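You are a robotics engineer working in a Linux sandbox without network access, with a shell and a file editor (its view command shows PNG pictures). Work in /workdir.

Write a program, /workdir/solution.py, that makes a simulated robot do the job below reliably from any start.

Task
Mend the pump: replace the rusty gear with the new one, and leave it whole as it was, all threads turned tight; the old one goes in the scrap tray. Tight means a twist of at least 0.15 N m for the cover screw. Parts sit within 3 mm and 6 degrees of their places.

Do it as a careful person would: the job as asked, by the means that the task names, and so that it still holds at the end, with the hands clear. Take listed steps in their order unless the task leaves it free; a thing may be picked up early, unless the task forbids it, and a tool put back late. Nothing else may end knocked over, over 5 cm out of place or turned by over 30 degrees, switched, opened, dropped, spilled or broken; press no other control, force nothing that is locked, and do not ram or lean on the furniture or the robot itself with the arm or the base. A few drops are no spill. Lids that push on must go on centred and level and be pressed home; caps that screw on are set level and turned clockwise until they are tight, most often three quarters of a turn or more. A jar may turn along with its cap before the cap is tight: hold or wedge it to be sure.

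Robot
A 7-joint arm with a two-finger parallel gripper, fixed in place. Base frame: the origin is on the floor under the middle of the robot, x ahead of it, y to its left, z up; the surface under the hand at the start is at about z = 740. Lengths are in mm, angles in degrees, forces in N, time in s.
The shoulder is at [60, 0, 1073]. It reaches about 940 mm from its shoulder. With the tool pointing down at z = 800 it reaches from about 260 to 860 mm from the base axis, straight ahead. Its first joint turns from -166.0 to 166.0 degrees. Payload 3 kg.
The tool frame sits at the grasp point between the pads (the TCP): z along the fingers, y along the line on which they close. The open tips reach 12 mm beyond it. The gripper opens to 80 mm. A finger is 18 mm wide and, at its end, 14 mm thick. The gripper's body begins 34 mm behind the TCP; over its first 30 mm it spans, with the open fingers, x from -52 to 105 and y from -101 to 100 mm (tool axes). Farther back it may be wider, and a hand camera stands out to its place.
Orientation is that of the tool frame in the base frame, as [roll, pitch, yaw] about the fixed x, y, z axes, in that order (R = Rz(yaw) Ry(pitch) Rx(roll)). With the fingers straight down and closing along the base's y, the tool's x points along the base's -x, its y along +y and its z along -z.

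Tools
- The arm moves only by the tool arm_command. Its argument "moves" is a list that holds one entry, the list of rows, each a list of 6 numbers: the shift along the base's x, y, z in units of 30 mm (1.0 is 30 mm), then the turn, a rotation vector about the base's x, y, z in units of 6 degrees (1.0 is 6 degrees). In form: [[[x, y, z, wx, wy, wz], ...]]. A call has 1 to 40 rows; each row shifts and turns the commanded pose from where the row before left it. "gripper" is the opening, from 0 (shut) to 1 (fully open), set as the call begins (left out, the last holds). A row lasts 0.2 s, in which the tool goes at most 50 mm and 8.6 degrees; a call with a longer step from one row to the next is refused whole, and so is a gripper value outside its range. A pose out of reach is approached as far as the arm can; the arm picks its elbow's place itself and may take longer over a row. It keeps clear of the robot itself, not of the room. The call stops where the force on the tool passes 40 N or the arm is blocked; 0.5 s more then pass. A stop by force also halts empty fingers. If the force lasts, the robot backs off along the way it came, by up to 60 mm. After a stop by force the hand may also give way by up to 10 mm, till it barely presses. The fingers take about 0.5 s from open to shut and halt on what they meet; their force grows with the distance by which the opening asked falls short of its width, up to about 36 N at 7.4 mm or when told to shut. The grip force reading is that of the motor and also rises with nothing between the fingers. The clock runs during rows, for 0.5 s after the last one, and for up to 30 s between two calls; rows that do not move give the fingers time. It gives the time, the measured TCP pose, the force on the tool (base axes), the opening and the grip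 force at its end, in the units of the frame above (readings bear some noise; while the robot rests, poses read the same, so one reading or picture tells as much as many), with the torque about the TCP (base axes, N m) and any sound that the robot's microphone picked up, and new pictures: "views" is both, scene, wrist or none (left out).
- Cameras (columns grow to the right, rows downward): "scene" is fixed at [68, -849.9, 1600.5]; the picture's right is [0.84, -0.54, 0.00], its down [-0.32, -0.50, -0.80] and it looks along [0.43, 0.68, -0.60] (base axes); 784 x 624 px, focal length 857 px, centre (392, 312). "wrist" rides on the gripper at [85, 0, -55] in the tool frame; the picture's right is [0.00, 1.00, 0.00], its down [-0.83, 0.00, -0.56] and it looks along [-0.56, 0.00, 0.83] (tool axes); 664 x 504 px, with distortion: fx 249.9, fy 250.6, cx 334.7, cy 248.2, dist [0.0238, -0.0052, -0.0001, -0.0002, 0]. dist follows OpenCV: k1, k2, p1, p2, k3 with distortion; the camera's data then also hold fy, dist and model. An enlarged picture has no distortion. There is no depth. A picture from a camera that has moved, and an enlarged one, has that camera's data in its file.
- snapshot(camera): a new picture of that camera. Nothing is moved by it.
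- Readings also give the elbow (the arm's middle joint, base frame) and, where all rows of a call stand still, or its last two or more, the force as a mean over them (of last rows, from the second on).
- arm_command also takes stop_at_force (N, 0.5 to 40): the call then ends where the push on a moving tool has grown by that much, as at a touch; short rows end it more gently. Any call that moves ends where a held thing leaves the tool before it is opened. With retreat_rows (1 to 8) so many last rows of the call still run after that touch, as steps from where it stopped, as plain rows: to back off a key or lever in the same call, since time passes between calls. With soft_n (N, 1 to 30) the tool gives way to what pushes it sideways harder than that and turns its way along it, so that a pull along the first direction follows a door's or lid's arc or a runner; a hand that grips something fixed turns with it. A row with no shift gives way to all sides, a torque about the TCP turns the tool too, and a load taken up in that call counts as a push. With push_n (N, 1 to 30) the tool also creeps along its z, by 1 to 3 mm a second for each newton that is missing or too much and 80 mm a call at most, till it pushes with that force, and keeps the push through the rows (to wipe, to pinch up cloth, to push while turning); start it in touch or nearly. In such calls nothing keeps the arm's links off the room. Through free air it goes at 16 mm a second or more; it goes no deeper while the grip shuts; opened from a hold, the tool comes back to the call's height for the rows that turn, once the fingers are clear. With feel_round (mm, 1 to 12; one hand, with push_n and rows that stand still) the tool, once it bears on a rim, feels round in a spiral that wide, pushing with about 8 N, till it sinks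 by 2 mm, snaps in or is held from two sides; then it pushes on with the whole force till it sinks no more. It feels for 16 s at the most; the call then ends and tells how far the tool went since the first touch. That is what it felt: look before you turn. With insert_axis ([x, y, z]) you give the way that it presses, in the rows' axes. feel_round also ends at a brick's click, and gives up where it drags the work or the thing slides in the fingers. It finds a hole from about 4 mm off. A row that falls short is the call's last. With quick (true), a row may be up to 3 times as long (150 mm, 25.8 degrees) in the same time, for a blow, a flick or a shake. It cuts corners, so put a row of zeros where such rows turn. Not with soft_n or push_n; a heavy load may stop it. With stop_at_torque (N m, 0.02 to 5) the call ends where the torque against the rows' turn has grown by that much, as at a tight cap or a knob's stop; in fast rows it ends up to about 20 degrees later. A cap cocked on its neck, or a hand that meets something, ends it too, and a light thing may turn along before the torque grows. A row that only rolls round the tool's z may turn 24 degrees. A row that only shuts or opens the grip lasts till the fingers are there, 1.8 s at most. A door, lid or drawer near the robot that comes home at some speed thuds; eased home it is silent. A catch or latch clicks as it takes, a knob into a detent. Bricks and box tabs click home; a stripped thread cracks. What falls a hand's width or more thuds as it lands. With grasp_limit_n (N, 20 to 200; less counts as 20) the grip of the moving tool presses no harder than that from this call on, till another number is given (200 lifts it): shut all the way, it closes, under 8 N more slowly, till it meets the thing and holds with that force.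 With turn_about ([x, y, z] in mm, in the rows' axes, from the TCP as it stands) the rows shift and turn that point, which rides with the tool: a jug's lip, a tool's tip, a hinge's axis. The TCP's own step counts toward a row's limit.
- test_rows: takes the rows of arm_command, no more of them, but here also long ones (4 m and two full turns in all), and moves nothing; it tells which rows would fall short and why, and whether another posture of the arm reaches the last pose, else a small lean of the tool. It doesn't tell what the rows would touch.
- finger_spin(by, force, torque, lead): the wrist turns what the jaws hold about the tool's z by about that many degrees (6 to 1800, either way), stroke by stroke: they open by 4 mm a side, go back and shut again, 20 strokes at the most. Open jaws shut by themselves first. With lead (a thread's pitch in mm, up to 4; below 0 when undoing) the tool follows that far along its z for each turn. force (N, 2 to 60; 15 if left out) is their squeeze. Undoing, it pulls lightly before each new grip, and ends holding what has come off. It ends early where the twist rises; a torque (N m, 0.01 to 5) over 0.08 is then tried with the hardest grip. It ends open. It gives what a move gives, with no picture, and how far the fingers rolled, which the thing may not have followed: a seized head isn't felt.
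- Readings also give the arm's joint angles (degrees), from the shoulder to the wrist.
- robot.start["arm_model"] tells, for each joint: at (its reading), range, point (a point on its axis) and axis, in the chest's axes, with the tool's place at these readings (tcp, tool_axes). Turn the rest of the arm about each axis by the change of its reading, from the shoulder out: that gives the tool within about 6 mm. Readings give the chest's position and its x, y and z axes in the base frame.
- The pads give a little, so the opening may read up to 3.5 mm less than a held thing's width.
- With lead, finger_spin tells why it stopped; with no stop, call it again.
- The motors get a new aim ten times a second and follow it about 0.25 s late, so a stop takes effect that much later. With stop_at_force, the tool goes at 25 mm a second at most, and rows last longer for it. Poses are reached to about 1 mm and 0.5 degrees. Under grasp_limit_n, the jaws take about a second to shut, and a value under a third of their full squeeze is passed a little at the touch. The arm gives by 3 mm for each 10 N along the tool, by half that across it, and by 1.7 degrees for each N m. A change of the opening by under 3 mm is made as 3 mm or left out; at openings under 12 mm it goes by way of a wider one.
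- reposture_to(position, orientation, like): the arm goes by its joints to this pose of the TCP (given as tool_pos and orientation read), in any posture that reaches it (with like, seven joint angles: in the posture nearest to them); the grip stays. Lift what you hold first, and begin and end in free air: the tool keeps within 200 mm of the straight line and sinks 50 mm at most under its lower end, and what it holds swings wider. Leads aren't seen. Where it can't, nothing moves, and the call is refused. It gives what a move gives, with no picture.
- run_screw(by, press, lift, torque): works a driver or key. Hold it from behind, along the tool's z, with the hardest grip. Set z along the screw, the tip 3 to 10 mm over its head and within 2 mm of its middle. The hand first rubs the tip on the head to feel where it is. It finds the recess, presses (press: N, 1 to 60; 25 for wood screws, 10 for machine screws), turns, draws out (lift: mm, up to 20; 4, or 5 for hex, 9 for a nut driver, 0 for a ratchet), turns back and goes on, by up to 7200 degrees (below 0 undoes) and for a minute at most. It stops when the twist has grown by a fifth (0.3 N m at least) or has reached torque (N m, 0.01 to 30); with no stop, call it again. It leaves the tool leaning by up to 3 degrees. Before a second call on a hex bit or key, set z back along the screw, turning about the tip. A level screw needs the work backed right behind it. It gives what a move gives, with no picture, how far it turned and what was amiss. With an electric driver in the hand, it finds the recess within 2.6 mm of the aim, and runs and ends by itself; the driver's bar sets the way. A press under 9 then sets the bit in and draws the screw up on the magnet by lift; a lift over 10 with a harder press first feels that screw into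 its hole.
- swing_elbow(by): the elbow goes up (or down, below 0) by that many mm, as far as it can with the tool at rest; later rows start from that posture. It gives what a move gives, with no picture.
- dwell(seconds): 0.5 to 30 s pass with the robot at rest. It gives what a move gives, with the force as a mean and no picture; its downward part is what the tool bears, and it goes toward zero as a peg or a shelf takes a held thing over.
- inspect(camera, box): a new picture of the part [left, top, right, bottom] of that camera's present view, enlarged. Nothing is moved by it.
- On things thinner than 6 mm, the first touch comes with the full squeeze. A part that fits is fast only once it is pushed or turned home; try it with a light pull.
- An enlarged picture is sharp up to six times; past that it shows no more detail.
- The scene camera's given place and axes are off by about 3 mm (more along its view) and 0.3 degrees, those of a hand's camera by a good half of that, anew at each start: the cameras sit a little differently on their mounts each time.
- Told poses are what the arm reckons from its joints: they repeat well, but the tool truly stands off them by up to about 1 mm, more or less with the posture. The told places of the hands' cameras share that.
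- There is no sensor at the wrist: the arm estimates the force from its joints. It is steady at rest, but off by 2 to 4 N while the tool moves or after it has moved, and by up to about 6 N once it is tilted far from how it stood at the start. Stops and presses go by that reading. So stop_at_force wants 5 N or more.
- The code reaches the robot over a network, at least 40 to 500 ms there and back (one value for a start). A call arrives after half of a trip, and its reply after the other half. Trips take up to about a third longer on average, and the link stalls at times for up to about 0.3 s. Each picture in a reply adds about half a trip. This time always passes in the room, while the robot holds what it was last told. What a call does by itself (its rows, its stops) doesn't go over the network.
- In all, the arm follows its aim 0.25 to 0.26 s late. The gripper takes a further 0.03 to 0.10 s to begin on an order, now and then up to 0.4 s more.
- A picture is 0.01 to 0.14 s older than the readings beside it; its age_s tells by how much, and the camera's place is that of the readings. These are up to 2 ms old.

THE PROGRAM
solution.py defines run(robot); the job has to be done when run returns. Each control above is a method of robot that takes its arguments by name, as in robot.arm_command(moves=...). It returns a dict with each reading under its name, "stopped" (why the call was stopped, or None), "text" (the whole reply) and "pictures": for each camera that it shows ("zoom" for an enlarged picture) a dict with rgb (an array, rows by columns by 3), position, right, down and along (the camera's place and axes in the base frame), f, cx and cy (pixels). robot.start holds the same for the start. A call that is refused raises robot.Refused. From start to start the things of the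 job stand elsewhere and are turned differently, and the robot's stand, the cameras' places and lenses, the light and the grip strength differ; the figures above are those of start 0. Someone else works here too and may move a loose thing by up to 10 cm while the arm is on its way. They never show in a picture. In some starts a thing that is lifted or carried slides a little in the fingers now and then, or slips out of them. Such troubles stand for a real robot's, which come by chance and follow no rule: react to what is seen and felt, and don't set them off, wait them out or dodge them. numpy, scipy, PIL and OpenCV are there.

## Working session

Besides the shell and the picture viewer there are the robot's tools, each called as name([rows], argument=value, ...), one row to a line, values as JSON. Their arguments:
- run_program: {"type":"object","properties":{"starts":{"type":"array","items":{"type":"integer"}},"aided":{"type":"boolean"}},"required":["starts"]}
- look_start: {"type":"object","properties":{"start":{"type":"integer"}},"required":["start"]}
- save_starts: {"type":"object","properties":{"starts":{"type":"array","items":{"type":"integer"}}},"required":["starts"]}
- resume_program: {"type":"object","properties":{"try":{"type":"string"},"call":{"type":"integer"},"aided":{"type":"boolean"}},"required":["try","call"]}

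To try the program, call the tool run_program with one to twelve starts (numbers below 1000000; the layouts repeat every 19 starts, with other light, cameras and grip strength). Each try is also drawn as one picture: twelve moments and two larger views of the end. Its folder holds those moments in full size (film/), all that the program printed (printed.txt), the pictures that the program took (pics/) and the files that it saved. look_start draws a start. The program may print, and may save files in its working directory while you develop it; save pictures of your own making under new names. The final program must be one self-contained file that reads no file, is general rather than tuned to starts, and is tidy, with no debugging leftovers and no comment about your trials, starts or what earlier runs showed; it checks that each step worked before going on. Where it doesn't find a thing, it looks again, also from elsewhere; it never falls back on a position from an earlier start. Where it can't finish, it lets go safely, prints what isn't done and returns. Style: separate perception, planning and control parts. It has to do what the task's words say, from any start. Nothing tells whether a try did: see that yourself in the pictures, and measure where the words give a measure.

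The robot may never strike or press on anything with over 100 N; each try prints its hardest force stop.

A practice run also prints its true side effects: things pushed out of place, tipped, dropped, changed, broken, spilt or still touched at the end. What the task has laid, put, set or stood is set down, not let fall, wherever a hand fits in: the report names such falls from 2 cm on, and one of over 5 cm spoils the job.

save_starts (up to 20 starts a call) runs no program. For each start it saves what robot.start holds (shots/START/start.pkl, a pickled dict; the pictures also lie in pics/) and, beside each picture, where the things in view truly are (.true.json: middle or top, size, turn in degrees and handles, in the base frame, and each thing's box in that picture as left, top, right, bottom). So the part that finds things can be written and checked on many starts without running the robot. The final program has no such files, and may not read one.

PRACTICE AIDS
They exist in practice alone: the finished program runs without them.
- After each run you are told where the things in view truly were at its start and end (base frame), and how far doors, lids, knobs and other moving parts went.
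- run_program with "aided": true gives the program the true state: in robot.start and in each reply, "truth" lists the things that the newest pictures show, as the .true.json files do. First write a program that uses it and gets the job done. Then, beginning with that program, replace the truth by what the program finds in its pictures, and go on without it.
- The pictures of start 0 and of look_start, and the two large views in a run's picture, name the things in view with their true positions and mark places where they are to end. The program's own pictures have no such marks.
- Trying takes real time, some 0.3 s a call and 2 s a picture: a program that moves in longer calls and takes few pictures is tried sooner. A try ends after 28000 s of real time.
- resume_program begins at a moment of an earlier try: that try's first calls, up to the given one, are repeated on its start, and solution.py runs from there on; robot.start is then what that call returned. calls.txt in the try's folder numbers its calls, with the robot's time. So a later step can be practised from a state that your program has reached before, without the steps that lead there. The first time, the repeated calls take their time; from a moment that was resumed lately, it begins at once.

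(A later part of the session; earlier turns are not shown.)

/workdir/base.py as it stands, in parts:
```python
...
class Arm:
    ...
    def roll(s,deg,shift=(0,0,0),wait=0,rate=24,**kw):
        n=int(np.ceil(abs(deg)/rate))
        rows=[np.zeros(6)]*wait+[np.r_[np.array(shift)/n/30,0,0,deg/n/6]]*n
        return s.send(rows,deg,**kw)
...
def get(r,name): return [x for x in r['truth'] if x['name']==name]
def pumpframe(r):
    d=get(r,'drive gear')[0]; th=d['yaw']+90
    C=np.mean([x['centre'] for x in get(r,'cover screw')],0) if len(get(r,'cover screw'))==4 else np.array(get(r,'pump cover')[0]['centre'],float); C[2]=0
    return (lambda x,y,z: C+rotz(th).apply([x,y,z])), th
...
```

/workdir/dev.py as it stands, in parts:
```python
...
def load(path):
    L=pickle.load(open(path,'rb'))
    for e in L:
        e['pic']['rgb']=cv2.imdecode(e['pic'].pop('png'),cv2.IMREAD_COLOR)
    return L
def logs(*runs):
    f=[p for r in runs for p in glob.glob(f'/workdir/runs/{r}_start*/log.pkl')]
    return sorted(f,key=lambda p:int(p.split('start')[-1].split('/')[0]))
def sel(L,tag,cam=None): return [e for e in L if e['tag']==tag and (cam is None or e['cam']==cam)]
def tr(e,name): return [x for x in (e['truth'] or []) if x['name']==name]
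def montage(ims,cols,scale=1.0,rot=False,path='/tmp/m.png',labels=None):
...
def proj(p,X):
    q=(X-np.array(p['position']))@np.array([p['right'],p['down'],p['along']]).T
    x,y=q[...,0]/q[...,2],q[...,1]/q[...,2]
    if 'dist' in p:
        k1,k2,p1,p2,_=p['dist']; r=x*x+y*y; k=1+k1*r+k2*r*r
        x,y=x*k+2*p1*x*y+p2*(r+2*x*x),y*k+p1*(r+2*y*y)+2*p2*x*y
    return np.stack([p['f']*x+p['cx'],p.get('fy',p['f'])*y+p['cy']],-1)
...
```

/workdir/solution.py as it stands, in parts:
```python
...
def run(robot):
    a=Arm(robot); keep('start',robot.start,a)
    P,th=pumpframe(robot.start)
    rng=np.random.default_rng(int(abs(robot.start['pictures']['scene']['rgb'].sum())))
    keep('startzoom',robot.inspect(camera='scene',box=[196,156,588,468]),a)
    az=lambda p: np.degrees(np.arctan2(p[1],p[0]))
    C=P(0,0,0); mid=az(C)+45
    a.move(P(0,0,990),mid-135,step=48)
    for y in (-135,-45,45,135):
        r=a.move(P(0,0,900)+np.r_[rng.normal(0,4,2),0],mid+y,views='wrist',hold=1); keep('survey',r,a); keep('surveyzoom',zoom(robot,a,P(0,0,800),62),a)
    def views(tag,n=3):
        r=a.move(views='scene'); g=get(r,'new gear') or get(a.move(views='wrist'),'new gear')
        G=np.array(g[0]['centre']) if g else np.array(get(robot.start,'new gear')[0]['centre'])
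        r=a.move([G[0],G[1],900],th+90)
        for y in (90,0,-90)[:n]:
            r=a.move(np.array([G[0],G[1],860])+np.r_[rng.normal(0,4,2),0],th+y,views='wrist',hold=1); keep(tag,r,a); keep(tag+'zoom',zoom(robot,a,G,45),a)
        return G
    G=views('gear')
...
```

View /tmp/m.png

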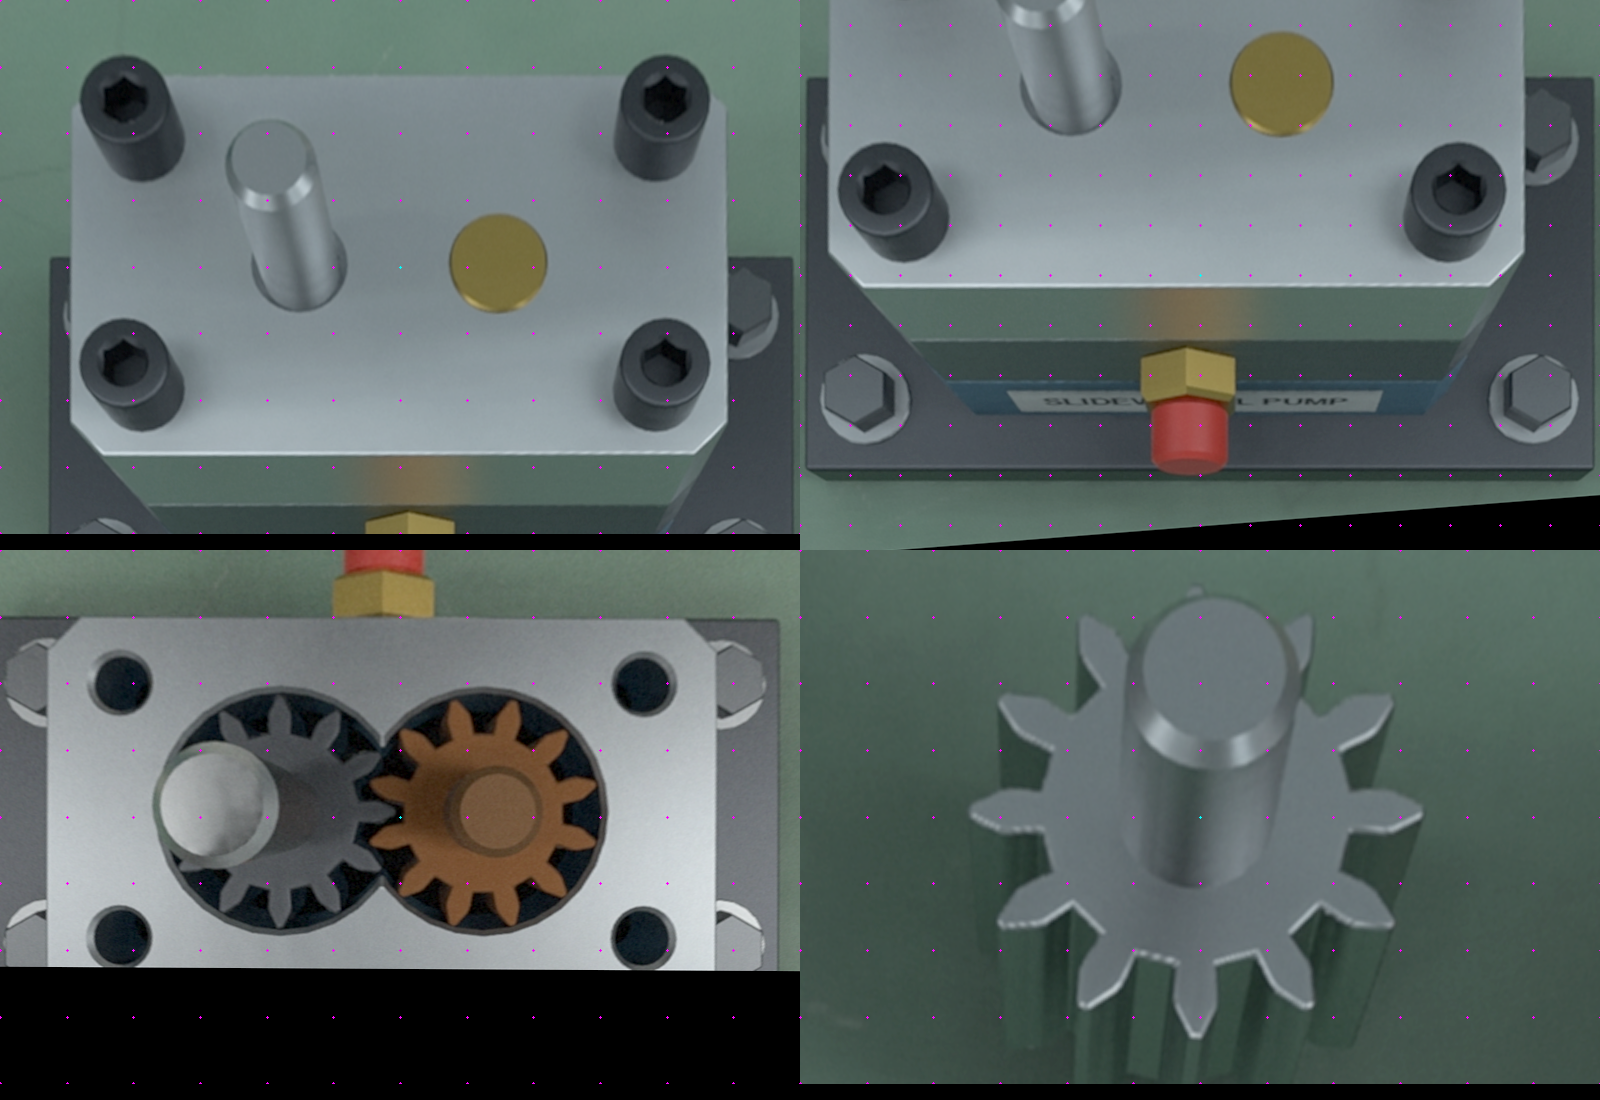

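```bash
cd /workdir; cat > /tmp/h.py <<'EOF'
import sys; sys.path.insert(0,'/workdir')
from dev import *
import itertools
def hull(im,p,R,t,pts,s=1,off=(0,0),col=(255,0,255)):
    uv=(proj(p,t+R.apply(pts))-off+0.5)*s-0.5
    cv2.polylines(im,[cv2.convexHull(uv.astype('f')).round().astype('i')],True,col,1)
def box(x,y,z): return np.array(list(itertools.product(x,y,z)),float)
def parts(gap):
    g=gap/2; out=[box((-32,32),(-101,101),(-100,-36)),box((62,105),(-22,22),(-85,-36)),box((-52,0),(-15,15),(-100,-55))]
    for s in (1,-1):
        out+=[box((-9,9),(s*g,s*(g+14)),(-10,12)),np.r_[box((-10,10),(s*(g+6),s*(g+16)),(-4,)),box((-11,11),(s*(g+18),s*(g+42)),(-36,))]]
    return out
ims=[]
for n in (0,7,11,4):
    s=pickle.load(open(f'/workdir/shots/{n}/start.pkl','rb')); p=s['pictures']['scene']
    R=Rot.from_euler('xyz',s['orientation'],degrees=True); t=np.array(s['tool_pos'])
    c=proj(p,t+[-20,0,50]); off=np.maximum(c-[110,85],0).astype(int)
    im=cv2.resize(p['rgb'][off[1]:off[1]+170,off[0]:off[0]+220],None,fx=3,fy=3,interpolation=cv2.INTER_CUBIC)
    for q in parts(80): hull(im,p,R,t,q,3,off)
    ims.append(im)
L=load(logs('016')[0])
for e in sel(L,'survey')[:1]+sel(L,'hand'):
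    im=e['pic']['rgb'].copy(); R=Rot.from_euler('xyz',e['orientation'],degrees=True)
    for q in parts(e['gap'])[3:]: hull(im,e['pic'],R,np.array(e['tool_pos']),q)
    ims.append(im)
montage(ims,3,0.85)
EOF
python3 /tmp/h.py
```

```text
(no output)
```

View /tmp/m.png

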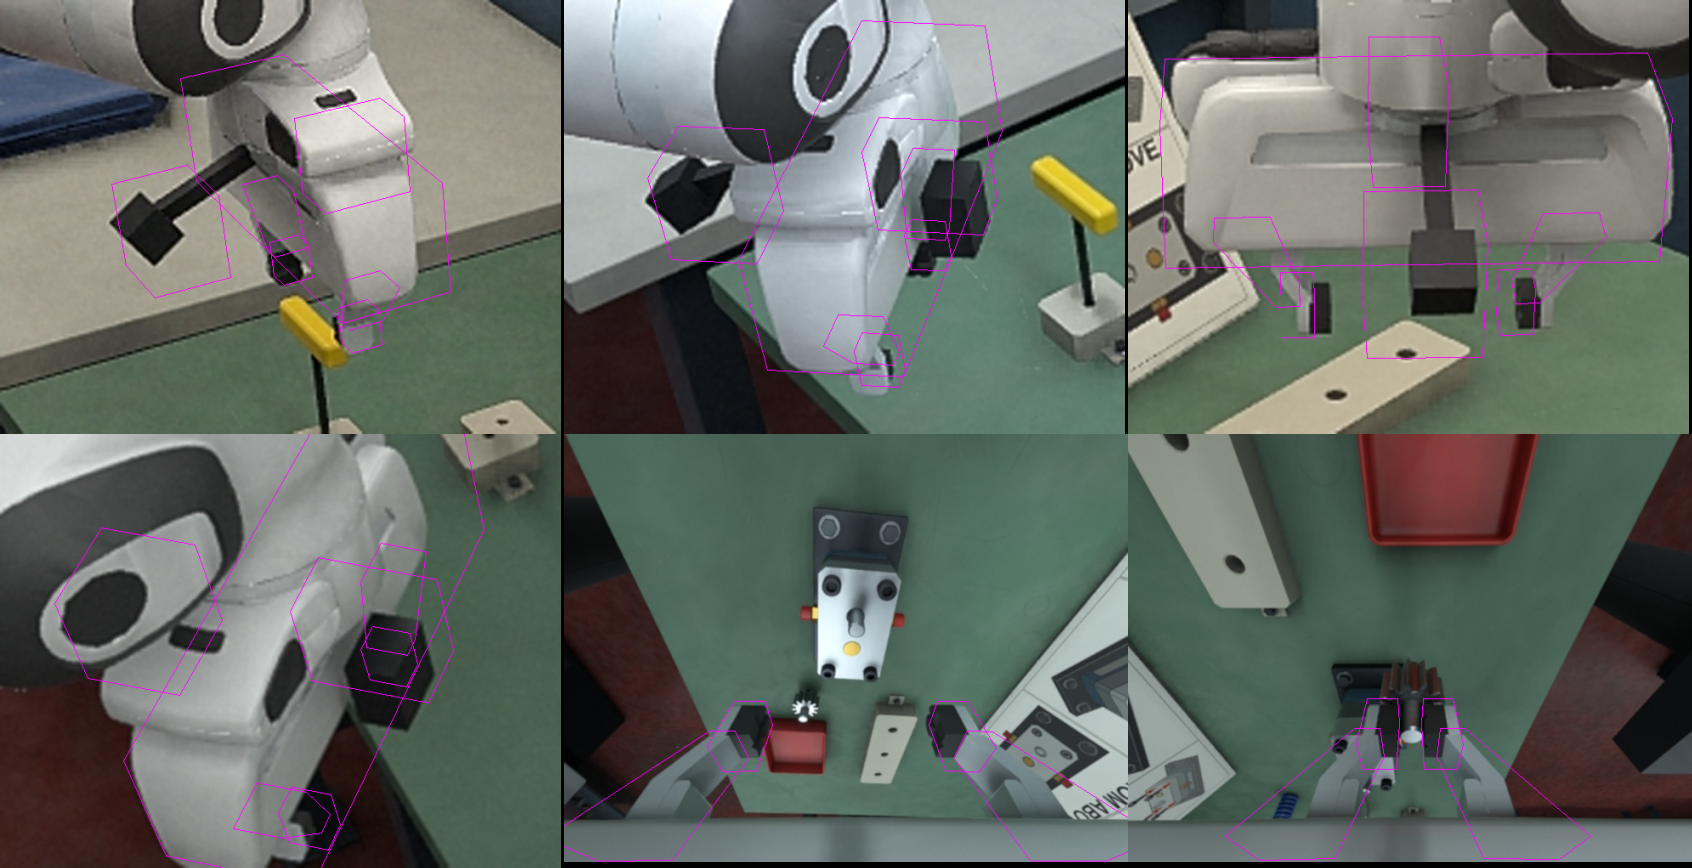

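```bash
mkdir -p /workdir/src && cd /workdir/src && cat > a_geometry.py <<'EOF'
"""Mend the gear pump: cover off, rusty gear to the scrap tray, new gear in, cover on, screws tight.

Lengths are in mm, angles in degrees and forces in N; places are in the robot's base frame.
"""
import itertools
from collections import namedtuple

import cv2
import numpy as np
from scipy import ndimage
from scipy.optimize import least_squares
from scipy.spatial.transform import Rotation

# ======================================================================================
# Geometry and the shapes of the parts
# ======================================================================================

X, Y, Z = np.eye(3)


def wrap(angle, period=360.0):
    return (angle + period / 2) % period - period / 2


def unit(vectors):
    return vectors / np.maximum(np.linalg.norm(vectors, axis=-1, keepdims=True), 1e-9)


def turn(rotation_vector):
    return Rotation.from_rotvec(rotation_vector, degrees=True).as_matrix()


def turn_vector(matrix):
    return Rotation.from_matrix(matrix).as_rotvec(degrees=True)


def bearing(vector):
    return float(np.degrees(np.arctan2(vector[1], vector[0])))


def level_distance(a, b):
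    return float(np.hypot(a[0] - b[0], a[1] - b[1]))


def lattice(*axes):
    return np.stack(np.meshgrid(*axes, indexing="ij"), -1).reshape(-1, len(axes)).astype(float)


def spread(half, step):
    return step * np.arange(-int(half / step), int(half / step) + 1)


class Pose:
    """A rigid placement; calling it maps points from its own frame to the outer one."""

    def __init__(self, t=(0, 0, 0), R=np.eye(3)):
        self.t, self.R = np.array(t, float), R

    def __call__(self, points):
        return np.asarray(points, float) @ self.R.T + self.t

    def __mul__(self, inner):
        return Pose(self(inner.t), self.R @ inner.R)

    def inverse(self):
        return Pose(-self.t @ self.R, self.R.T)

    def nudged(self, shift=(0, 0, 0), rotation=(0, 0, 0)):
        return Pose(self.t + shift, turn(rotation) @ self.R)

    @property
    def axis(self):
        return self.R[:, 2]

    @property
    def tilt(self):
        return float(np.degrees(np.arccos(np.clip(self.R[2, 2], -1, 1))))

    @property
    def yaw(self):
        """The turn about the vertical, tilt apart."""
        return bearing((self.R[0, 0] + self.R[1, 1], self.R[1, 0] - self.R[0, 1]))


def circle(radius, centre=(0, 0), corners=24):
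    angles = np.linspace(0, 2 * np.pi, corners, endpoint=False)
    return np.add(centre, radius * np.c_[np.cos(angles), np.sin(angles)])


def rectangle(half_x, half_y, cut=0.0):
    """An anticlockwise outline, its corners cut off by the given amount."""
    quarter = np.array([(half_x, half_y - cut), (half_x - cut, half_y)][:2 if cut else 1])
    half = np.r_[quarter, quarter[::-1] * (-1, 1)]
    return np.r_[half, -half]


def at_height(outline, z):
    return np.c_[outline, np.full(len(outline), float(z))]


class Shape:
    """A part as convex upright blocks, which hide things, and the edges that a picture shows."""

    SKIN = 0.3

    def __init__(self, spacing):
        self.spacing = spacing
        self.blocks, self.corners, self.rods = [], [], []
        self.points, self.tangents = np.zeros((0, 3)), np.zeros((0, 3))

    def block(self, outline, low, high):
        sides = unit(np.roll(outline, -1, 0) - outline)
        normals = np.r_[at_height(sides[:, ::-1] * (1, -1), 0), [Z, -Z]]
        limits = np.r_[(normals[:-2, :2] * outline).sum(1), high, -low]
        self.blocks.append((normals, limits - self.SKIN))
        self.corners.append(np.r_[at_height(outline, low), at_height(outline, high)])

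    def path(self, corners):
        points, tangents = self._sample(np.asarray(corners, float))
        self.points, self.tangents = np.r_[self.points, points], np.r_[self.tangents, tangents]

    def loop(self, outline, z):
        self.path(at_height(np.r_[outline, outline[:1]], z))

    def rod(self, centre, radius, low, high, bevel=0.0):
        self.block(circle(radius, centre), low, high - bevel)
        self.loop(circle(radius - bevel / 2, centre, 48), high - bevel / 2)
        self.rods.append((np.array(centre, float), radius, low, high - bevel))

    def _sample(self, corners):
        steps = np.diff(corners, axis=0)
        along = np.r_[0, np.cumsum(np.linalg.norm(steps, axis=1))]
        count = max(1, round(along[-1] / self.spacing))
        marks = (np.arange(count) + 0.5) * along[-1] / count
        piece = np.searchsorted(along, marks) - 1
        tangents = unit(steps)[piece]
        return corners[piece] + tangents * (marks - along[piece])[:, None], tangents

    def edges(self, eye):
        """The edge points that can be seen from the eye, and their directions."""
        found = [(self.points, self.tangents)]
        for centre, radius, low, high in self.rods:
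            towards = eye[:2] - centre
            share = radius / np.linalg.norm(towards)
            for side in (1, -1) if share < 0.9 else ():
                across = side * np.sqrt(1 - share ** 2) * towards[::-1] * (-1, 1)
                limb = centre + share * (share * towards + across)
                found.append(self._sample(np.array([[*limb, low], [*limb, high]])))
        points, tangents = (np.concatenate(part) for part in zip(*found))
        seen = np.ones(len(points), bool)
        for normals, limits in self.blocks:
            slope = (eye - points) @ normals.T + 1e-9
            crossing = (limits - points @ normals.T) / slope
            enter = np.where(slope < 0, crossing, 0).max(1)
            seen &= enter >= np.where(slope > 0, crossing, 1).min(1)
        return points[seen], tangents[seen]

    def bulk(self):
        """Points over the surface, for clearances."""
        return np.concatenate([fill(corners) for corners in self.corners])


def fill(corners, step=6.0):
    """Points that fill a convex block, given as a lower outline followed by an upper one."""
    lower, upper = np.split(np.asarray(corners, float), 2)
    points = []
    for share in np.linspace(0, 1, 2 + int(np.linalg.norm(upper - lower, axis=1).max() / step)):
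        layer = lower + share * (upper - lower)
        middle = layer.mean(0)
        rings = 1 + int(np.linalg.norm(layer - middle, axis=1).max() / step) if share in (0, 1) else 1
        for a, b in zip(layer, np.roll(layer, -1, 0)):
            side = np.linspace(a, b, 1 + int(np.linalg.norm(b - a) / step), endpoint=False)
            points += [middle + (side - middle) * (1 - k / rings) for k in range(rings)]
    points = np.concatenate(points)
    return points[np.unique(np.round(points / (step / 2)), axis=0, return_index=True)[1]]


# The pump's and the cover's frames coincide when the cover is on: the origin is the middle of the
# joint face and y points to the drive shaft. A gear's origin is the middle of its teeth.
TABLE_Z = 740.0
BODY_HEIGHT = 50.0
COVER_OUTLINE, COVER_WIDTH, COVER_HEIGHT = rectangle(29, 50, 5), 58.0, 20.0
SHAFT, IDLER, SHAFT_HEIGHT = np.array([0.0, 15.0]), np.array([0.0, -15.0]), 42.0
SCREWS = np.array([(-19.0, -39.0), (19.0, -39.0), (19.0, 39.0), (-19.0, 39.0)])
HEAD_RADIUS, HEAD_HEIGHT, SCREW_PITCH, SCREW_TRAVEL = 6.5, 8.0, 1.25, 5.0
GEAR_RADIUS, GEAR_ROOT, GEAR_FACE, TOOTH_PITCH = 17.3, 11.5, 10.0, 30.0
STUB_RADIUS, GEAR_FOOT, GEAR_TOP = 6.0, 22.0, 26.0
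TRAY_HALF, TRAY_HEIGHT, TRAY_FLOOR = (65.0, 50.0), 25.0, 4.0
TOOTH = np.array([(11.4, -1.35), (14.3, -1.55), (17.3, -0.45), (17.3, 0.45), (14.3, 1.55), (11.4, 1.35)])
TEETH = [TOOTH @ turn(Z * TOOTH_PITCH * k)[:2, :2].T for k in range(12)]


def add_cover(shape, screw_lift):
    shape.block(COVER_OUTLINE, 0, COVER_HEIGHT)
    shape.loop(rectangle(28.85, 49.85, 5), COVER_HEIGHT - 0.15)
    shape.loop(circle(7.4, IDLER, 48), COVER_HEIGHT + 0.5)
    shape.loop(circle(7.3, SHAFT, 48), COVER_HEIGHT)
    for place in SCREWS:
        add_head(shape, place, COVER_HEIGHT + screw_lift)


def add_head(shape, place, low):
    shape.rod(place, HEAD_RADIUS, low, low + HEAD_HEIGHT, 0.6)
    shape.loop(circle(HEAD_RADIUS, place, 48), low + 0.2)


def add_body(shape):
    plate_top = 10 - BODY_HEIGHT
    shape.block(rectangle(40, 80), -BODY_HEIGHT, plate_top)
    shape.loop(rectangle(40, 80), plate_top)
    shape.block(COVER_OUTLINE, plate_top, 0)
    shape.block(rectangle(51, 9), -19, -1)
    shape.rod(SHAFT, STUB_RADIUS, 0, SHAFT_HEIGHT, 1.2)
    for place in lattice((-24, 24), (-68, 68)):
        shape.block(circle(7, place, 8), plate_top, plate_top + 7)


def cover_shape(screw_lift, spacing=2.0):
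    shape = Shape(spacing)
    add_cover(shape, screw_lift)
    return shape


def closed_pump_shape(screw_lift=0.0, spacing=2.0):
    shape = cover_shape(screw_lift, spacing)
    add_body(shape)
    return shape


def open_pump_shape():
    shape = Shape(2.0)
    add_body(shape)
    shape.loop(COVER_OUTLINE, 0)
    for place in SCREWS:
        shape.loop(circle(4.5, place, 48), -0.3)
    return shape


def gear_shape(spacing=1.5, top=GEAR_TOP):
    shape = Shape(spacing)
    shape.block(circle(GEAR_ROOT), -GEAR_FACE, GEAR_FACE)
    for tooth in TEETH:
        shape.block(tooth, -GEAR_FACE, GEAR_FACE)
        tip = tooth[2:4].mean(0)
        shape.path([[*tip, -GEAR_FACE], [*tip, GEAR_FACE]])
    for z in (-GEAR_FACE, GEAR_FACE):
        shape.loop(np.concatenate(TEETH), z)
    shape.rod((0, 0), STUB_RADIUS, -GEAR_FOOT + 1.2, top, 1.2)
    shape.loop(circle(STUB_RADIUS - 0.6, corners=48), -GEAR_FOOT + 0.6)
    return shape


def tray_shape():
    shape = Shape(6.0)
    shape.block(rectangle(*TRAY_HALF, 5), 0, TRAY_HEIGHT)
    shape.loop(rectangle(*TRAY_HALF, 5), TRAY_HEIGHT - 1)
    shape.loop(rectangle(TRAY_HALF[0] - 1, TRAY_HALF[1] - 1, 5), 1)
    return shape


def hand_blocks(gap):
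    """The hand's convex pieces in the tool frame: body, camera, plug and fingers."""
    def layer(x, y, z):
        return [(x[0], y[0], z), (x[1], y[0], z), (x[1], y[1], z), (x[0], y[1], z)]

    blocks = [layer((-19, 19), (-101, 101), -34) + layer((-33, 33), (-103, 103), -100),
              layer((76, 106), (-15, 15), -47) + layer((40, 106), (-15, 15), -100),
              layer((-52, -20), (-25, 25), -56) + layer((-56, -20), (-25, 25), -100)]
    for side in (1, -1):
        def span(inner, outer):
            return side * (gap / 2 + inner), side * (gap / 2 + outer)
        blocks += [layer((-9, 9), span(0, 14), 12) + layer((-9, 9), span(0, 16), -10),
                   layer((-9, 9), span(3, 16), -5) + layer((-11, 11), span(15, 29), -34)]
    return np.array(blocks, float)


def hand_bulk(gap):
    return np.concatenate([fill(block) for block in hand_blocks(gap)])
EOF
cat > b_perception.py <<'EOF'


# ======================================================================================
# Perception
# ======================================================================================

Sighting = namedtuple("Sighting", "pose score")


class View:
    """A picture with its camera; `clear` marks the pixels that the hand does not hide."""

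    def __init__(self, logs, camera, lens, distortion=None, clear=None):
        self.logs, self.camera, self.lens, self.distortion = logs, camera, lens, distortion
        self.clear = np.ones(logs.shape[:2], np.uint8) if clear is None else clear

    @classmethod
    def of(cls, picture, tool, gap, mount=Pose()):
        axes = np.array([picture["right"], picture["down"], picture["along"]], float).T
        camera = Pose(picture["position"], Rotation.from_matrix(axes).as_matrix()) * mount
        lens = np.array([picture["f"], picture.get("fy", picture["f"]), picture["cx"], picture["cy"]], float)
        view = cls(np.log(picture["rgb"].astype(np.float32) + 12), camera, lens, picture.get("dist"))
        for block in hand_blocks(gap):
            points = tool(fill(block, 25.0))
            points = points[view.in_front(points, 4.0)]
            if len(points) > 2:
                outline = np.clip(view.project(points, lens_only=True), -4000, 4000).astype(np.int32)
                cv2.fillConvexPoly(view.clear, cv2.convexHull(outline), 0)
        view.clear = cv2.erode(view.clear, np.ones((5, 5), np.uint8))
        return view

    def in_front(self, points, limit=2.0):
        local = self.camera.inverse()(points)
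        return np.hypot(local[..., 0], local[..., 1]) < limit * local[..., 2]

    def project(self, points, lens_only=False):
        local = self.camera.inverse()(points)
        flat = local[..., :2] / np.maximum(local[..., 2:], 1e-3)
        if self.distortion is not None and not lens_only:
            k1, k2, p1, p2, k3 = self.distortion
            r2 = np.minimum((flat ** 2).sum(-1, keepdims=True), 4.0)
            skew = 2 * flat * (flat @ (p2, p1))[..., None] + r2 * (p2, p1)
            flat = flat * (1 + r2 * (k1 + r2 * (k2 + r2 * k3))) + skew
        return flat * self.lens[:2] + self.lens[2:]

    def scale(self, point):
        """Pixels per mm at the point."""
        return self.lens[0] / max(self.camera.inverse()(point)[2], 1.0)

    def lookup(self, image, pixels, outside=0):
        columns, rows = np.moveaxis(np.rint(pixels).astype(int), -1, 0)
        height, width = image.shape[:2]
        values = image[np.clip(rows, 0, height - 1), np.clip(columns, 0, width - 1)]
        values[(rows < 0) | (rows >= height) | (columns < 0) | (columns >= width)] = outside
        return values

    def shows(self, points):
        points = np.atleast_2d(points)
        return self.in_front(points) & (self.lookup(self.clear, self.project(points)) > 0)

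    def patch(self, centre, radius, grain):
        """The surroundings of a point, undistorted, with a pixel about `grain` mm wide."""
        local = self.camera.inverse()(centre)
        depth = max(local[2], 20.0)
        focal, half = depth / grain, int(radius / grain * min(np.linalg.norm(local) / depth, 1.6))
        lens = np.r_[focal, focal, half - focal * local[:2] / depth]
        pixels = lattice(*[np.arange(2 * half + 1)] * 2)[:, ::-1]
        rays = self.camera(at_height((pixels - lens[2:]) / focal, 1))
        source = self.project(rays).reshape(2 * half + 1, -1, 2).astype(np.float32)
        logs = cv2.GaussianBlur(self.logs, (0, 0), max(0.45 * self.lens[0] / focal, 0.3))
        return Patch(cv2.remap(logs, source, None, cv2.INTER_CUBIC, borderMode=cv2.BORDER_REPLICATE),
                     self.camera, lens, clear=cv2.remap(self.clear, source, None, cv2.INTER_NEAREST))


class Patch(View):
    """A cut-out of a view in which the edges of a shape are looked for."""

    FAINT_EDGE = 0.035

    def __init__(self, logs, camera, lens, clear):
        super().__init__(logs, camera, lens, clear=clear)
        red, green, blue = cv2.split(cv2.GaussianBlur(logs, (0, 0), 0.8))
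        self.tones = cv2.merge([(red + green + blue) / 3, 1.5 * (red - green), blue - green])
        across, down = (cv2.Scharr(self.tones, -1, *order) / 32 for order in ((1, 0), (0, 1)))
        grain = ((across + 1j * down) ** 2).sum(-1)
        self.grain = grain / (np.abs(grain) + self.FAINT_EDGE ** 2) * (clear > 0)

    def outline(self, shape, pose):
        """The shape's visible edge points: in its own frame, as pixels, and their normals."""
        points, tangents = shape.edges(pose.inverse()(self.camera.t))
        pixels = self.project(pose(points))
        normals = unit(self.project(pose(points + 0.1 * tangents)) - pixels)[:, ::-1] * (1, -1)
        return points, pixels, normals

    def support(self, shape, pose, places):
        """How well the picture's edges run along the shape's, with its origin at each place."""
        _, pixels, normals = self.outline(shape, pose)
        shifts = self.project(places) - self.project(pose.t)
        size = len(self.grain) - 1
        columns, rows = np.moveaxis(np.clip(np.rint(pixels + shifts[:, None]), 0, size).astype(np.int32), -1, 0)
        expected = (normals @ (1, -1j)) ** 2
        return (self.grain[rows, columns] @ expected.astype(np.complex64)).real / max(len(pixels), 1)

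    def match(self, shape, pose, reach):
        """Pairs edge points with the picture's edges within reach: points, normals, offsets, weights."""
        points, pixels, normals = self.outline(shape, pose)
        reach = max(reach * self.scale(pose.t), 1.5)
        steps = np.arange(-np.ceil(reach) - 1.5, np.ceil(reach) + 2)
        line = (pixels[:, None] + steps[:, None] * normals[:, None]).astype(np.float32)
        tones = cv2.remap(self.tones, line, None, cv2.INTER_LINEAR, borderMode=cv2.BORDER_REPLICATE)
        slope = np.linalg.norm(np.diff(tones, axis=1), axis=-1)
        before, here, after = slope[:, :-2], slope[:, 1:-1], slope[:, 2:]
        offsets = steps[1:-2] + 0.5 + 0.5 * (after - before) / np.maximum(2 * here - before - after, 1e-6)
        merit = here / (here + self.FAINT_EDGE) * (here >= np.maximum(before, after))
        merit = merit * np.exp(-0.5 * (offsets / reach) ** 2)
        pick = np.arange(len(points)), merit.argmax(1)
        weights = merit[pick] * self.lookup(self.clear, pixels)
        good = weights > 0.2
        return points[good], normals[good], ((pixels * normals).sum(1) + offsets[pick])[good], weights[good]


def agreement(shape, pose, patches):
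    return float(np.mean([patch.support(shape, pose, pose.t[None])[0] for patch in patches]))


def search(shape, patches, candidates, shifts, keep=1):
    """The best supported of the candidate poses, each tried at every shift."""
    found = []
    for pose in candidates:
        scores = np.mean([patch.support(shape, pose, pose.t + shifts) for patch in patches], 0)
        found.append(Sighting(pose.nudged(shifts[scores.argmax()]), float(scores.max())))
    return sorted(found, key=lambda sighting: -sighting.score)[:keep]


def refine(shape, start, patches, freedom, reaches=(2.0, 1.2, 0.7, 0.5), mount_freedom=np.zeros(6)):
    """Fits the pose, and on request the camera's mount, to the edges.

    A freedom gives the expected error of each shift and turn; zero keeps it as it is.
    """
    sigma = np.r_[freedom, mount_freedom].astype(float)
    free, guess = sigma > 0, np.zeros(np.count_nonzero(sigma))
    cameras = [patch.camera for patch in patches]

    def apply(values):
        change = np.zeros(12)
        change[free] = values * sigma[free]
        mount = Pose().nudged(change[6:9], change[9:])
        for patch, camera in zip(patches, cameras):
            patch.camera = camera * mount
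        return start.nudged(change[:3], change[3:6]), mount

    def misfit(values):
        pose, _ = apply(values)
        errors = [weights * ((patch.project(pose(points)) * normals).sum(1) - offsets) / patch.scale(start.t)
                  for patch, (points, normals, offsets, weights) in zip(patches, matches)]
        errors = np.concatenate(errors) / (0.3 * reach)
        return np.r_[np.sign(errors) * np.sqrt(np.log1p(errors ** 2)), values]

    for reach in reaches:
        matches = [patch.match(shape, apply(guess)[0], reach) for patch in patches]
        guess = least_squares(misfit, guess, max_nfev=6).x
    pose, mount = apply(guess)
    return Sighting(pose, agreement(shape, pose, patches)), mount
EOF
cd /workdir; cat >> dev.py <<'EOF'
def build(*parts):
    ns={}
    src=''.join(open(p).read() for p in sorted(glob.glob('/workdir/src/*.py')) if not parts or p.split('/')[-1][0] in parts)
    open('/tmp/built.py','w').write(src)
    exec(compile(src,'/tmp/built.py','exec'),ns); return ns
def tool_of(e,S): return S['Pose'](e['tool_pos'],Rot.from_euler('xyz',e['orientation'],degrees=True).as_matrix())
def view_of(e,S,mount=None): return S['View'].of(e['pic'],tool_of(e,S),e['gap'],mount or S['Pose']())
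def true_pump(L,S):
    e=L[0]; C=np.mean([x['centre'] for x in tr(e,'cover screw')],0) if len(tr(e,'cover screw'))==4 else np.array(tr(e,'pump cover')[0]['centre']); C[2]=790
    return S['Pose'](C,S['turn']([0,0,tr(e,'pump cover')[0]['yaw']+90]))
def draw(patch,shape=None,pose=None,s=1,col=(255,0,255)):
    im=np.clip(np.exp(patch.logs)-12,0,255); im=(255*(im/255)**0.75).astype('u1'); im[patch.clear==0]//=2
    im=cv2.resize(im,None,fx=s,fy=s,interpolation=cv2.INTER_CUBIC)
    if shape is not None:
        pts,_=shape.edges(pose.inverse()(patch.camera.t))
        for u,v in (patch.project(pose(pts))+0.5)*s-0.5: cv2.circle(im,(int(round(u)),int(round(v))),0 if s<2 else 1,col,-1)
    return im
EOF
cat > /tmp/t1.py <<'EOF'
import sys,time; sys.path.insert(0,'/workdir')
from dev import *
S=build('a','b'); globals().update(S); np.set_printoptions(precision=2,suppress=True,linewidth=150)
shape=closed_pump_shape()
for f in logs('016','017'):
    L=load(f); T=true_pump(L,S); t0=time.time()
    P=[view_of(e,S).patch(T([0,0,20]),75,0.25) for e in sel(L,'surveyzoom')]
    s,m=refine(shape,T,P,(3,3,0.001,0,0,2),(3,2,1.2,0.7,0.5,0.5),(1.5,1.5,1.5,.2,.2,.2))
    per=[refine(shape,s.pose,[p],(3,3,0,0,0,2),(0.7,0.5))[0].pose.t-s.pose.t for p in P]
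    print(f[-14:-8],s.pose.t-T.t,round(s.pose.yaw-T.yaw,2),round(s.score,2),'mount',m.t,turn_vector(m.R),'perview',np.abs(per).max().round(2),round(time.time()-t0,1))
    if '38' in f: montage([draw(p,shape,s.pose) for p in P],2)
EOF
python3 /tmp/t1.py
```

```text
tart38 [-1.14  0.97 -0.  ] 0.91 0.79 mount [-1.16 -0.34 -3.25] [ 0.24  0.62 -0.69] perview 0.12 1.0
tart39 [-0.98  0.01 -0.  ] -0.8 0.79 mount [ 0.87 -0.81 -0.16] [ 0.15 -0.41  0.78] perview 0.15 0.8
tart40 [ 0.03 -0.7  -0.  ] 0.34 0.8 mount [1.75 1.1  1.26] [ 0.41  0.18 -0.06] perview 0.05 0.8
tart41 [-0.38  0.89 -0.  ] -0.2 0.8 mount [ 1.03 -1.44 -4.61] [-0.06 -0.06  0.35] perview 0.1 0.9
tart42 [ 1.67 -0.1  -0.  ] 0.35 0.78 mount [-0.4   1.13 -0.62] [ 0.46  0.16 -0.2 ] perview 0.06 0.8
tart43 [ 0.37 -1.24 -0.  ] 0.18 0.79 mount [ 0.89 -0.21  1.07] [ 0.13  0.2  -0.03] perview 0.13 0.8
tart44 [ 0.04 -0.33 -0.  ] 0.46 0.79 mount [ 1.17 -1.03 -1.21] [-0.19  0.39 -0.31] perview 0.12 0.9
tart45 [-1.05  1.07 -0.  ] -1.25 0.79 mount [ 2.13  1.9  -0.22] [ 0.3  -0.51  0.93] perview 0.16 0.8
tart46 [-0.71 -0.28 -0.  ] -1.1 0.78 mount [ 1.44  0.29 -2.56] [ 0.28 -0.54  0.87] perview 0.08 0.9
tart47 [-0.98 -0.28 -0.  ] -0.09 0.78 mount [-0.4   0.03  0.82] [ 0.29 -0.    0.23] perview 0.2 0.9
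tart48 [-0.71 -0.49 -0.  ] -0.55 0.78 mount [1.91 3.67 1.  ] [ 0.28 -0.06  0.26] perview 0.13 0.9
tart49 [ 1.41  1.18 -0.  ] 0.08 0.78 mount [-1.53  0.84 -1.78] [ 0.48  0.11 -0.16] perview 0.13 0.9
tart50 [-0.64  0.24 -0.  ] -0.45 0.79 mount [-0.29  1.53  1.99] [ 0.5  -0.44  0.5 ] perview 0.1 0.8
tart51 [ 0.33 -1.07 -0.  ] -0.27 0.78 mount [ 1.79  0.14 -0.91] [ 0.37 -0.08  0.31] perview 0.07 0.9
tart52 [-1.58  0.74 -0.  ] 0.93 0.79 mount [-0.73 -1.56 -2.46] [-0.11  0.37 -0.62] perview 0.11 0.9
tart53 [ 1.48  0.46 -0.  ] 0.17 0.79 mount [-0.07  0.27  1.93] [ 0.23  0.06 -0.31] perview 0.13 0.9
tart54 [-0.56 -0.01 -0.  ] -0.06 0.79 mount [ 0.7   0.72 -0.38] [ 0.23 -0.17 -0.09] perview 0.25 0.9
tart55 [ 1.93 -0.29 -0.  ] 0.13 0.78 mount [-1.64  1.06 -1.53] [ 0.46 -0.01  0.24] perview 0.09 0.9
tart56 [ 0.72  0.52 -0.  ] -0.14 0.79 mount [ 1.22  0.58 -1.26] [0.58 0.03 0.27] perview 0.08 0.9
```

View /tmp/m.png

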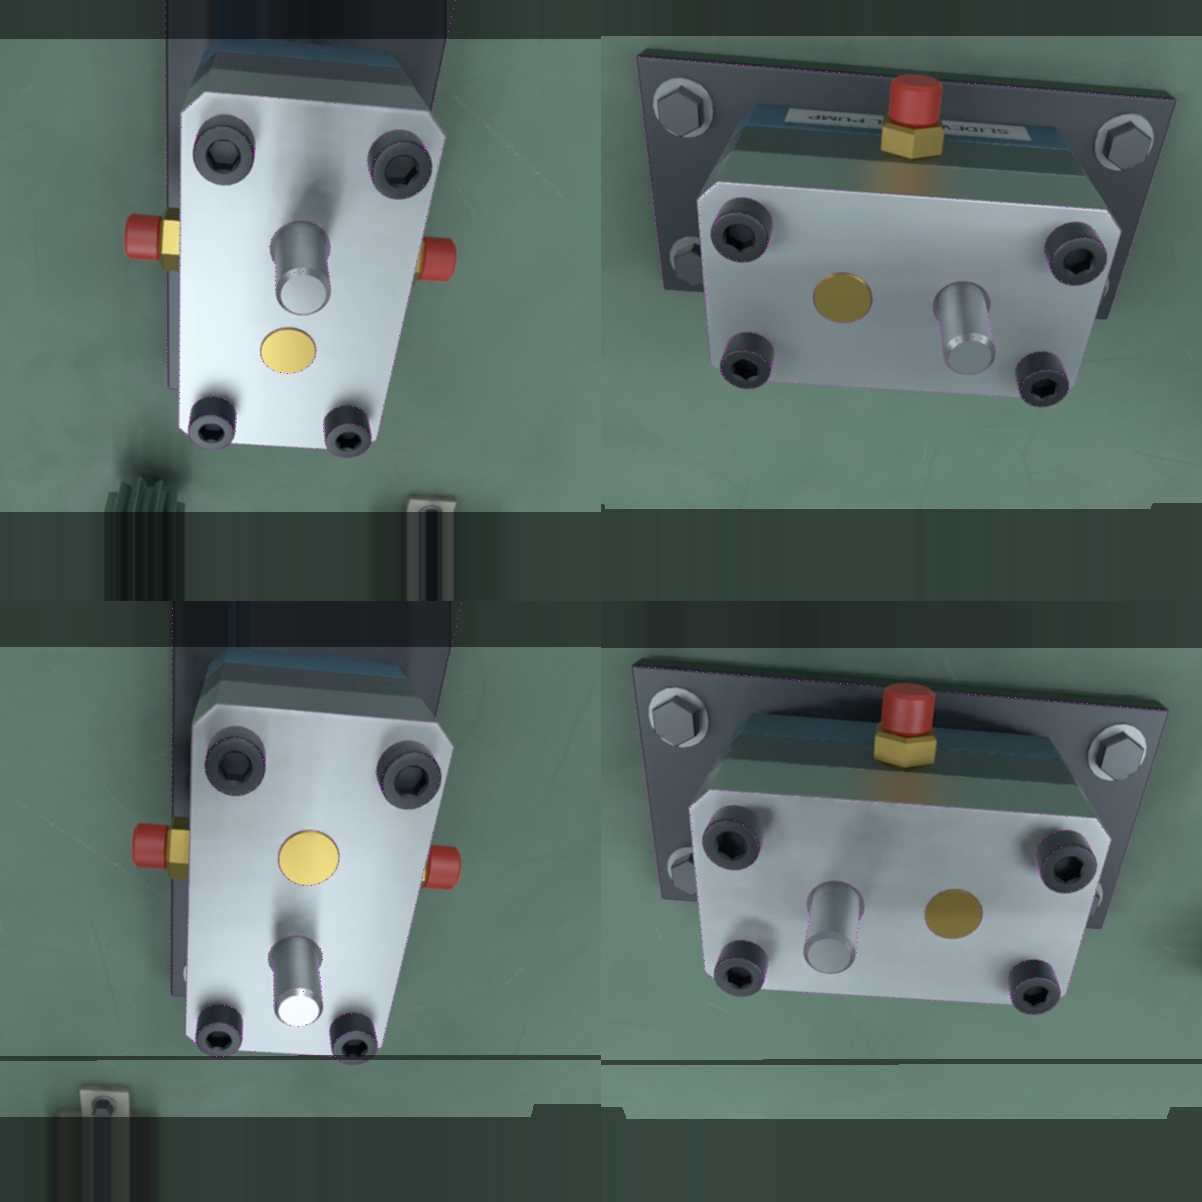

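```bash
cd /workdir; python3 - <<'EOF'
p='src/b_perception.py'; s=open(p).read()
old=s[s.index("        errors = [weights * ((patch"):s.index("    for reach in reaches:")]
new='''        errors = [values]
        for patch, (points, normals, offsets, weights) in zip(patches, matches):
            off = ((patch.project(pose(points)) * normals).sum(1) - offsets) / patch.scale(start.t)
            damped = np.sign(off) * np.sqrt(np.log1p((off / (0.3 * reach)) ** 2))
            errors.append(damped * weights * np.sqrt(INDEPENDENT_EDGES / max(len(points), INDEPENDENT_EDGES)))
        return np.concatenate(errors)

'''
s=s.replace(old,new).replace('Sighting = namedtuple("Sighting", "pose score")','Sighting = namedtuple("Sighting", "pose score")\nINDEPENDENT_EDGES = 30    # what one picture\'s edge points are worth against a prior')
open(p,'w').write(s)
EOF
cat > /tmp/t1.py <<'EOF'
import sys,time; sys.path.insert(0,'/workdir')
from dev import *
S=build('a','b'); globals().update(S); np.set_printoptions(precision=2,suppress=True,linewidth=150)
shape=closed_pump_shape()
for f in logs('016','017'):
    L=load(f); T=true_pump(L,S); t0=time.time()
    E=sel(L,'surveyzoom')
    P=[view_of(e,S).patch(T([0,0,20]),75,0.25) for e in E]
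    s,m=refine(shape,T,P,(5,5,0.5,.5,.5,3),(3,2,1.2,0.7,0.5,0.5),(1.5,1.5,1.5,.15,.15,.15))
    per=[refine(shape,s.pose,[p],(3,3,0,0,0,2),(0.7,0.5))[0].pose.t-s.pose.t for p in P]
    ax=s.pose.axis; top=s.pose.t+ax*(900-790)
    print(f[-10:-8],s.pose.t-T.t,'tilt',np.degrees(ax[:2]),'lev',(top-T.t)[:2],round(s.pose.yaw-T.yaw,2),round(s.score,2),'mount',m.t,turn_vector(m.R),'per',np.abs(per).max().round(2))
EOF
python3 /tmp/t1.py
```

```text
38 [-1.12  0.99 -0.26] tilt [0.02 0.07] lev [-1.08  1.12] 0.04 0.79 mount [ 0.32 -0.76 -3.08] [0.17 0.09 0.01] per 0.16
39 [-0.97  0.03  0.01] tilt [-0.02  0.05] lev [-1.01  0.12] 0.05 0.79 mount [-0.3  -1.11 -0.14] [0.05 0.03 0.05] per 0.18
40 [ 0.05 -0.69  0.07] tilt [ 0.01 -0.03] lev [ 0.07 -0.74] 0.23 0.8 mount [2.03 0.22 1.28] [0.1  0.08 0.02] per 0.07
41 [-0.33  0.88 -0.32] tilt [-0.13  0.01] lev [-0.59  0.89] 0.13 0.8 mount [ 0.81 -1.64 -4.24] [-0.07  0.04  0.04] per 0.12
42 [ 1.74 -0.16 -0.05] tilt [-0.23  0.26] lev [1.31 0.34] 0.1 0.79 mount [ 0.23 -0.31 -0.38] [-0.02 -0.06 -0.06] per 0.06
43 [ 0.38 -1.24  0.11] tilt [0.11 0.08] lev [ 0.58 -1.08] 0.07 0.78 mount [ 1.2  -0.23  0.98] [0.11 0.09 0.03] per 0.12
44 [ 0.06 -0.28 -0.09] tilt [-0.09 -0.09] lev [-0.12 -0.44] 0.02 0.79 mount [ 1.91 -0.46 -1.17] [0.02 0.13 0.03] per 0.1
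45 [-1.05  1.18 -0.11] tilt [ 0.01 -0.19] lev [-1.04  0.82] -0.22 0.8 mount [ 0.69  0.98 -0.1 ] [0.01 0.05 0.06] per 0.11
46 [-0.68 -0.37 -0.23] tilt [-0.07  0.06] lev [-0.81 -0.25] -0.14 0.78 mount [ 0.   -0.29 -2.34] [ 0.15 -0.01  0.05] per 0.15
47 [-1.08 -0.34  0.09] tilt [0.2  0.29] lev [-0.7   0.22] 0.1 0.79 mount [-0.47 -0.65  0.83] [0.02 0.03 0.05] per 0.14
48 [-0.45 -0.47 -0.12] tilt [-0.26 -0.06] lev [-0.95 -0.6 ] -0.22 0.74 mount [1.87 2.78 0.93] [ 0.02 -0.06 -0.08] per 0.42
49 [ 1.43  1.18 -0.09] tilt [-0.06  0.02] lev [1.32 1.22] -0.08 0.79 mount [-0.94 -0.66 -1.51] [ 0.   -0.1  -0.08] per 0.19
50 [-0.59  0.25  0.14] tilt [-0.15 -0.06] lev [-0.88  0.13] 0.18 0.8 mount [-1.12  0.37  1.98] [ 0.07 -0.11 -0.03] per 0.08
51 [ 0.34 -1.07 -0.06] tilt [-0.07  0.04] lev [ 0.21 -1.  ] 0.02 0.79 mount [ 1.53 -0.56 -0.76] [0.17 0.02 0.01] per 0.1
52 [-1.63  0.74 -0.15] tilt [ 0.17 -0.01] lev [-1.31  0.72] 0.23 0.79 mount [ 0.3  -1.33 -2.35] [-0.   -0.02 -0.05] per 0.12
53 [1.55 0.41 0.16] tilt [-0.16  0.11] lev [1.24 0.63] -0.11 0.8 mount [ 0.23 -0.08  1.79] [ 0.07 -0.07 -0.07] per 0.14
54 [-0.52 -0.01 -0.06] tilt [-0.02 -0.09] lev [-0.55 -0.18] -0.08 0.79 mount [ 0.55  0.28 -0.2 ] [ 0.09 -0.11 -0.06] per 0.23
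55 [ 1.98 -0.26 -0.11] tilt [-0.25 -0.05] lev [ 1.49 -0.35] 0.36 0.75 mount [-1.45 -0.35 -1.18] [ 0.01 -0.05 -0.02] per 0.08
56 [ 0.74  0.49 -0.05] tilt [-0.05  0.09] lev [0.65 0.66] 0.01 0.79 mount [ 1.27 -1.08 -1.04] [0.02 0.02 0.04] per 0.11
```

```bash
cd /workdir; cat >> src/b_perception.py <<'EOF'


class Colours:
    """Sorts the pixels of a wide view by colour, the green bench serving as the white balance."""

    def __init__(self, view):
        self.view = view
        red, green, blue = cv2.split(cv2.GaussianBlur(view.logs, (0, 0), 1.0))
        chroma = cv2.merge([red - green, blue - green])
        greenish = (chroma[..., 0] < -0.06) & (chroma[..., 1] < -0.03) & (view.clear > 0)
        bench = np.median(chroma[greenish], 0) if greenish.any() else (-0.24, -0.19)
        warm, cool = cv2.split(chroma - np.float32(bench))
        self.bench = self._ramp(np.hypot(warm, cool), 0.13, 0.07)
        self.red = self._ramp(warm, 0.55, 0.9) * self._ramp(cool, -0.15, 0.0)
        self.brass = self._ramp(cool, -0.15, -0.5) * self._ramp(warm, 0.2, 0.35) * self._ramp(warm, 1.0, 0.8)
        self.rust = self._ramp(warm, 0.55, 0.75) * self._ramp(cool, 0.0, -0.15)
        self.steel = (1 - self.bench) * self._ramp(np.hypot(warm - 0.19, cool - 0.19), 0.26, 0.16)

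    @staticmethod
    def _ramp(values, none, full):
        return np.clip((values - none) / (full - none), 0, 1)
EOF
cat > /tmp/t2.py <<'EOF'
import sys,time; sys.path.insert(0,'/workdir')
from dev import *
S=build('a','b'); globals().update(S); np.set_printoptions(precision=2,suppress=True,linewidth=150)
F=logs('016','017'); ims=[]
def paint(v):
    c=Colours(v); im=np.zeros(v.logs.shape)
    for m,col in ((c.bench,(0,110,0)),(c.red,(255,0,0)),(c.brass,(255,255,0)),(c.rust,(255,0,255)),(c.steel,(200,200,255))): im+=m[...,None]*col
    im[v.clear==0]*=0.3
    return np.clip(im,0,255).astype('u1')
for f in [F[3],F[4],F[11]]:
    L=load(f)
    for e in sel(L,'start')+sel(L,'survey')[1:3]: ims.append(paint(view_of(e,S)))
import json
for n in ['runs/010_start19/pics/195_scene','runs/010_start19/pics/190_wrist','runs/010_start19/pics/172_wrist','runs/010_start19/pics/185_wrist']:
    p=json.load(open('/workdir/'+n+'.json')); p['rgb']=cv2.imread('/workdir/'+n+'.png')[:,:,::-1].copy()
    ims.append(paint(View.of(p,Pose((0,0,5000)),80)))
montage(ims,4,0.52)
EOF
python3 /tmp/t2.py
```

```text
(no output)
```

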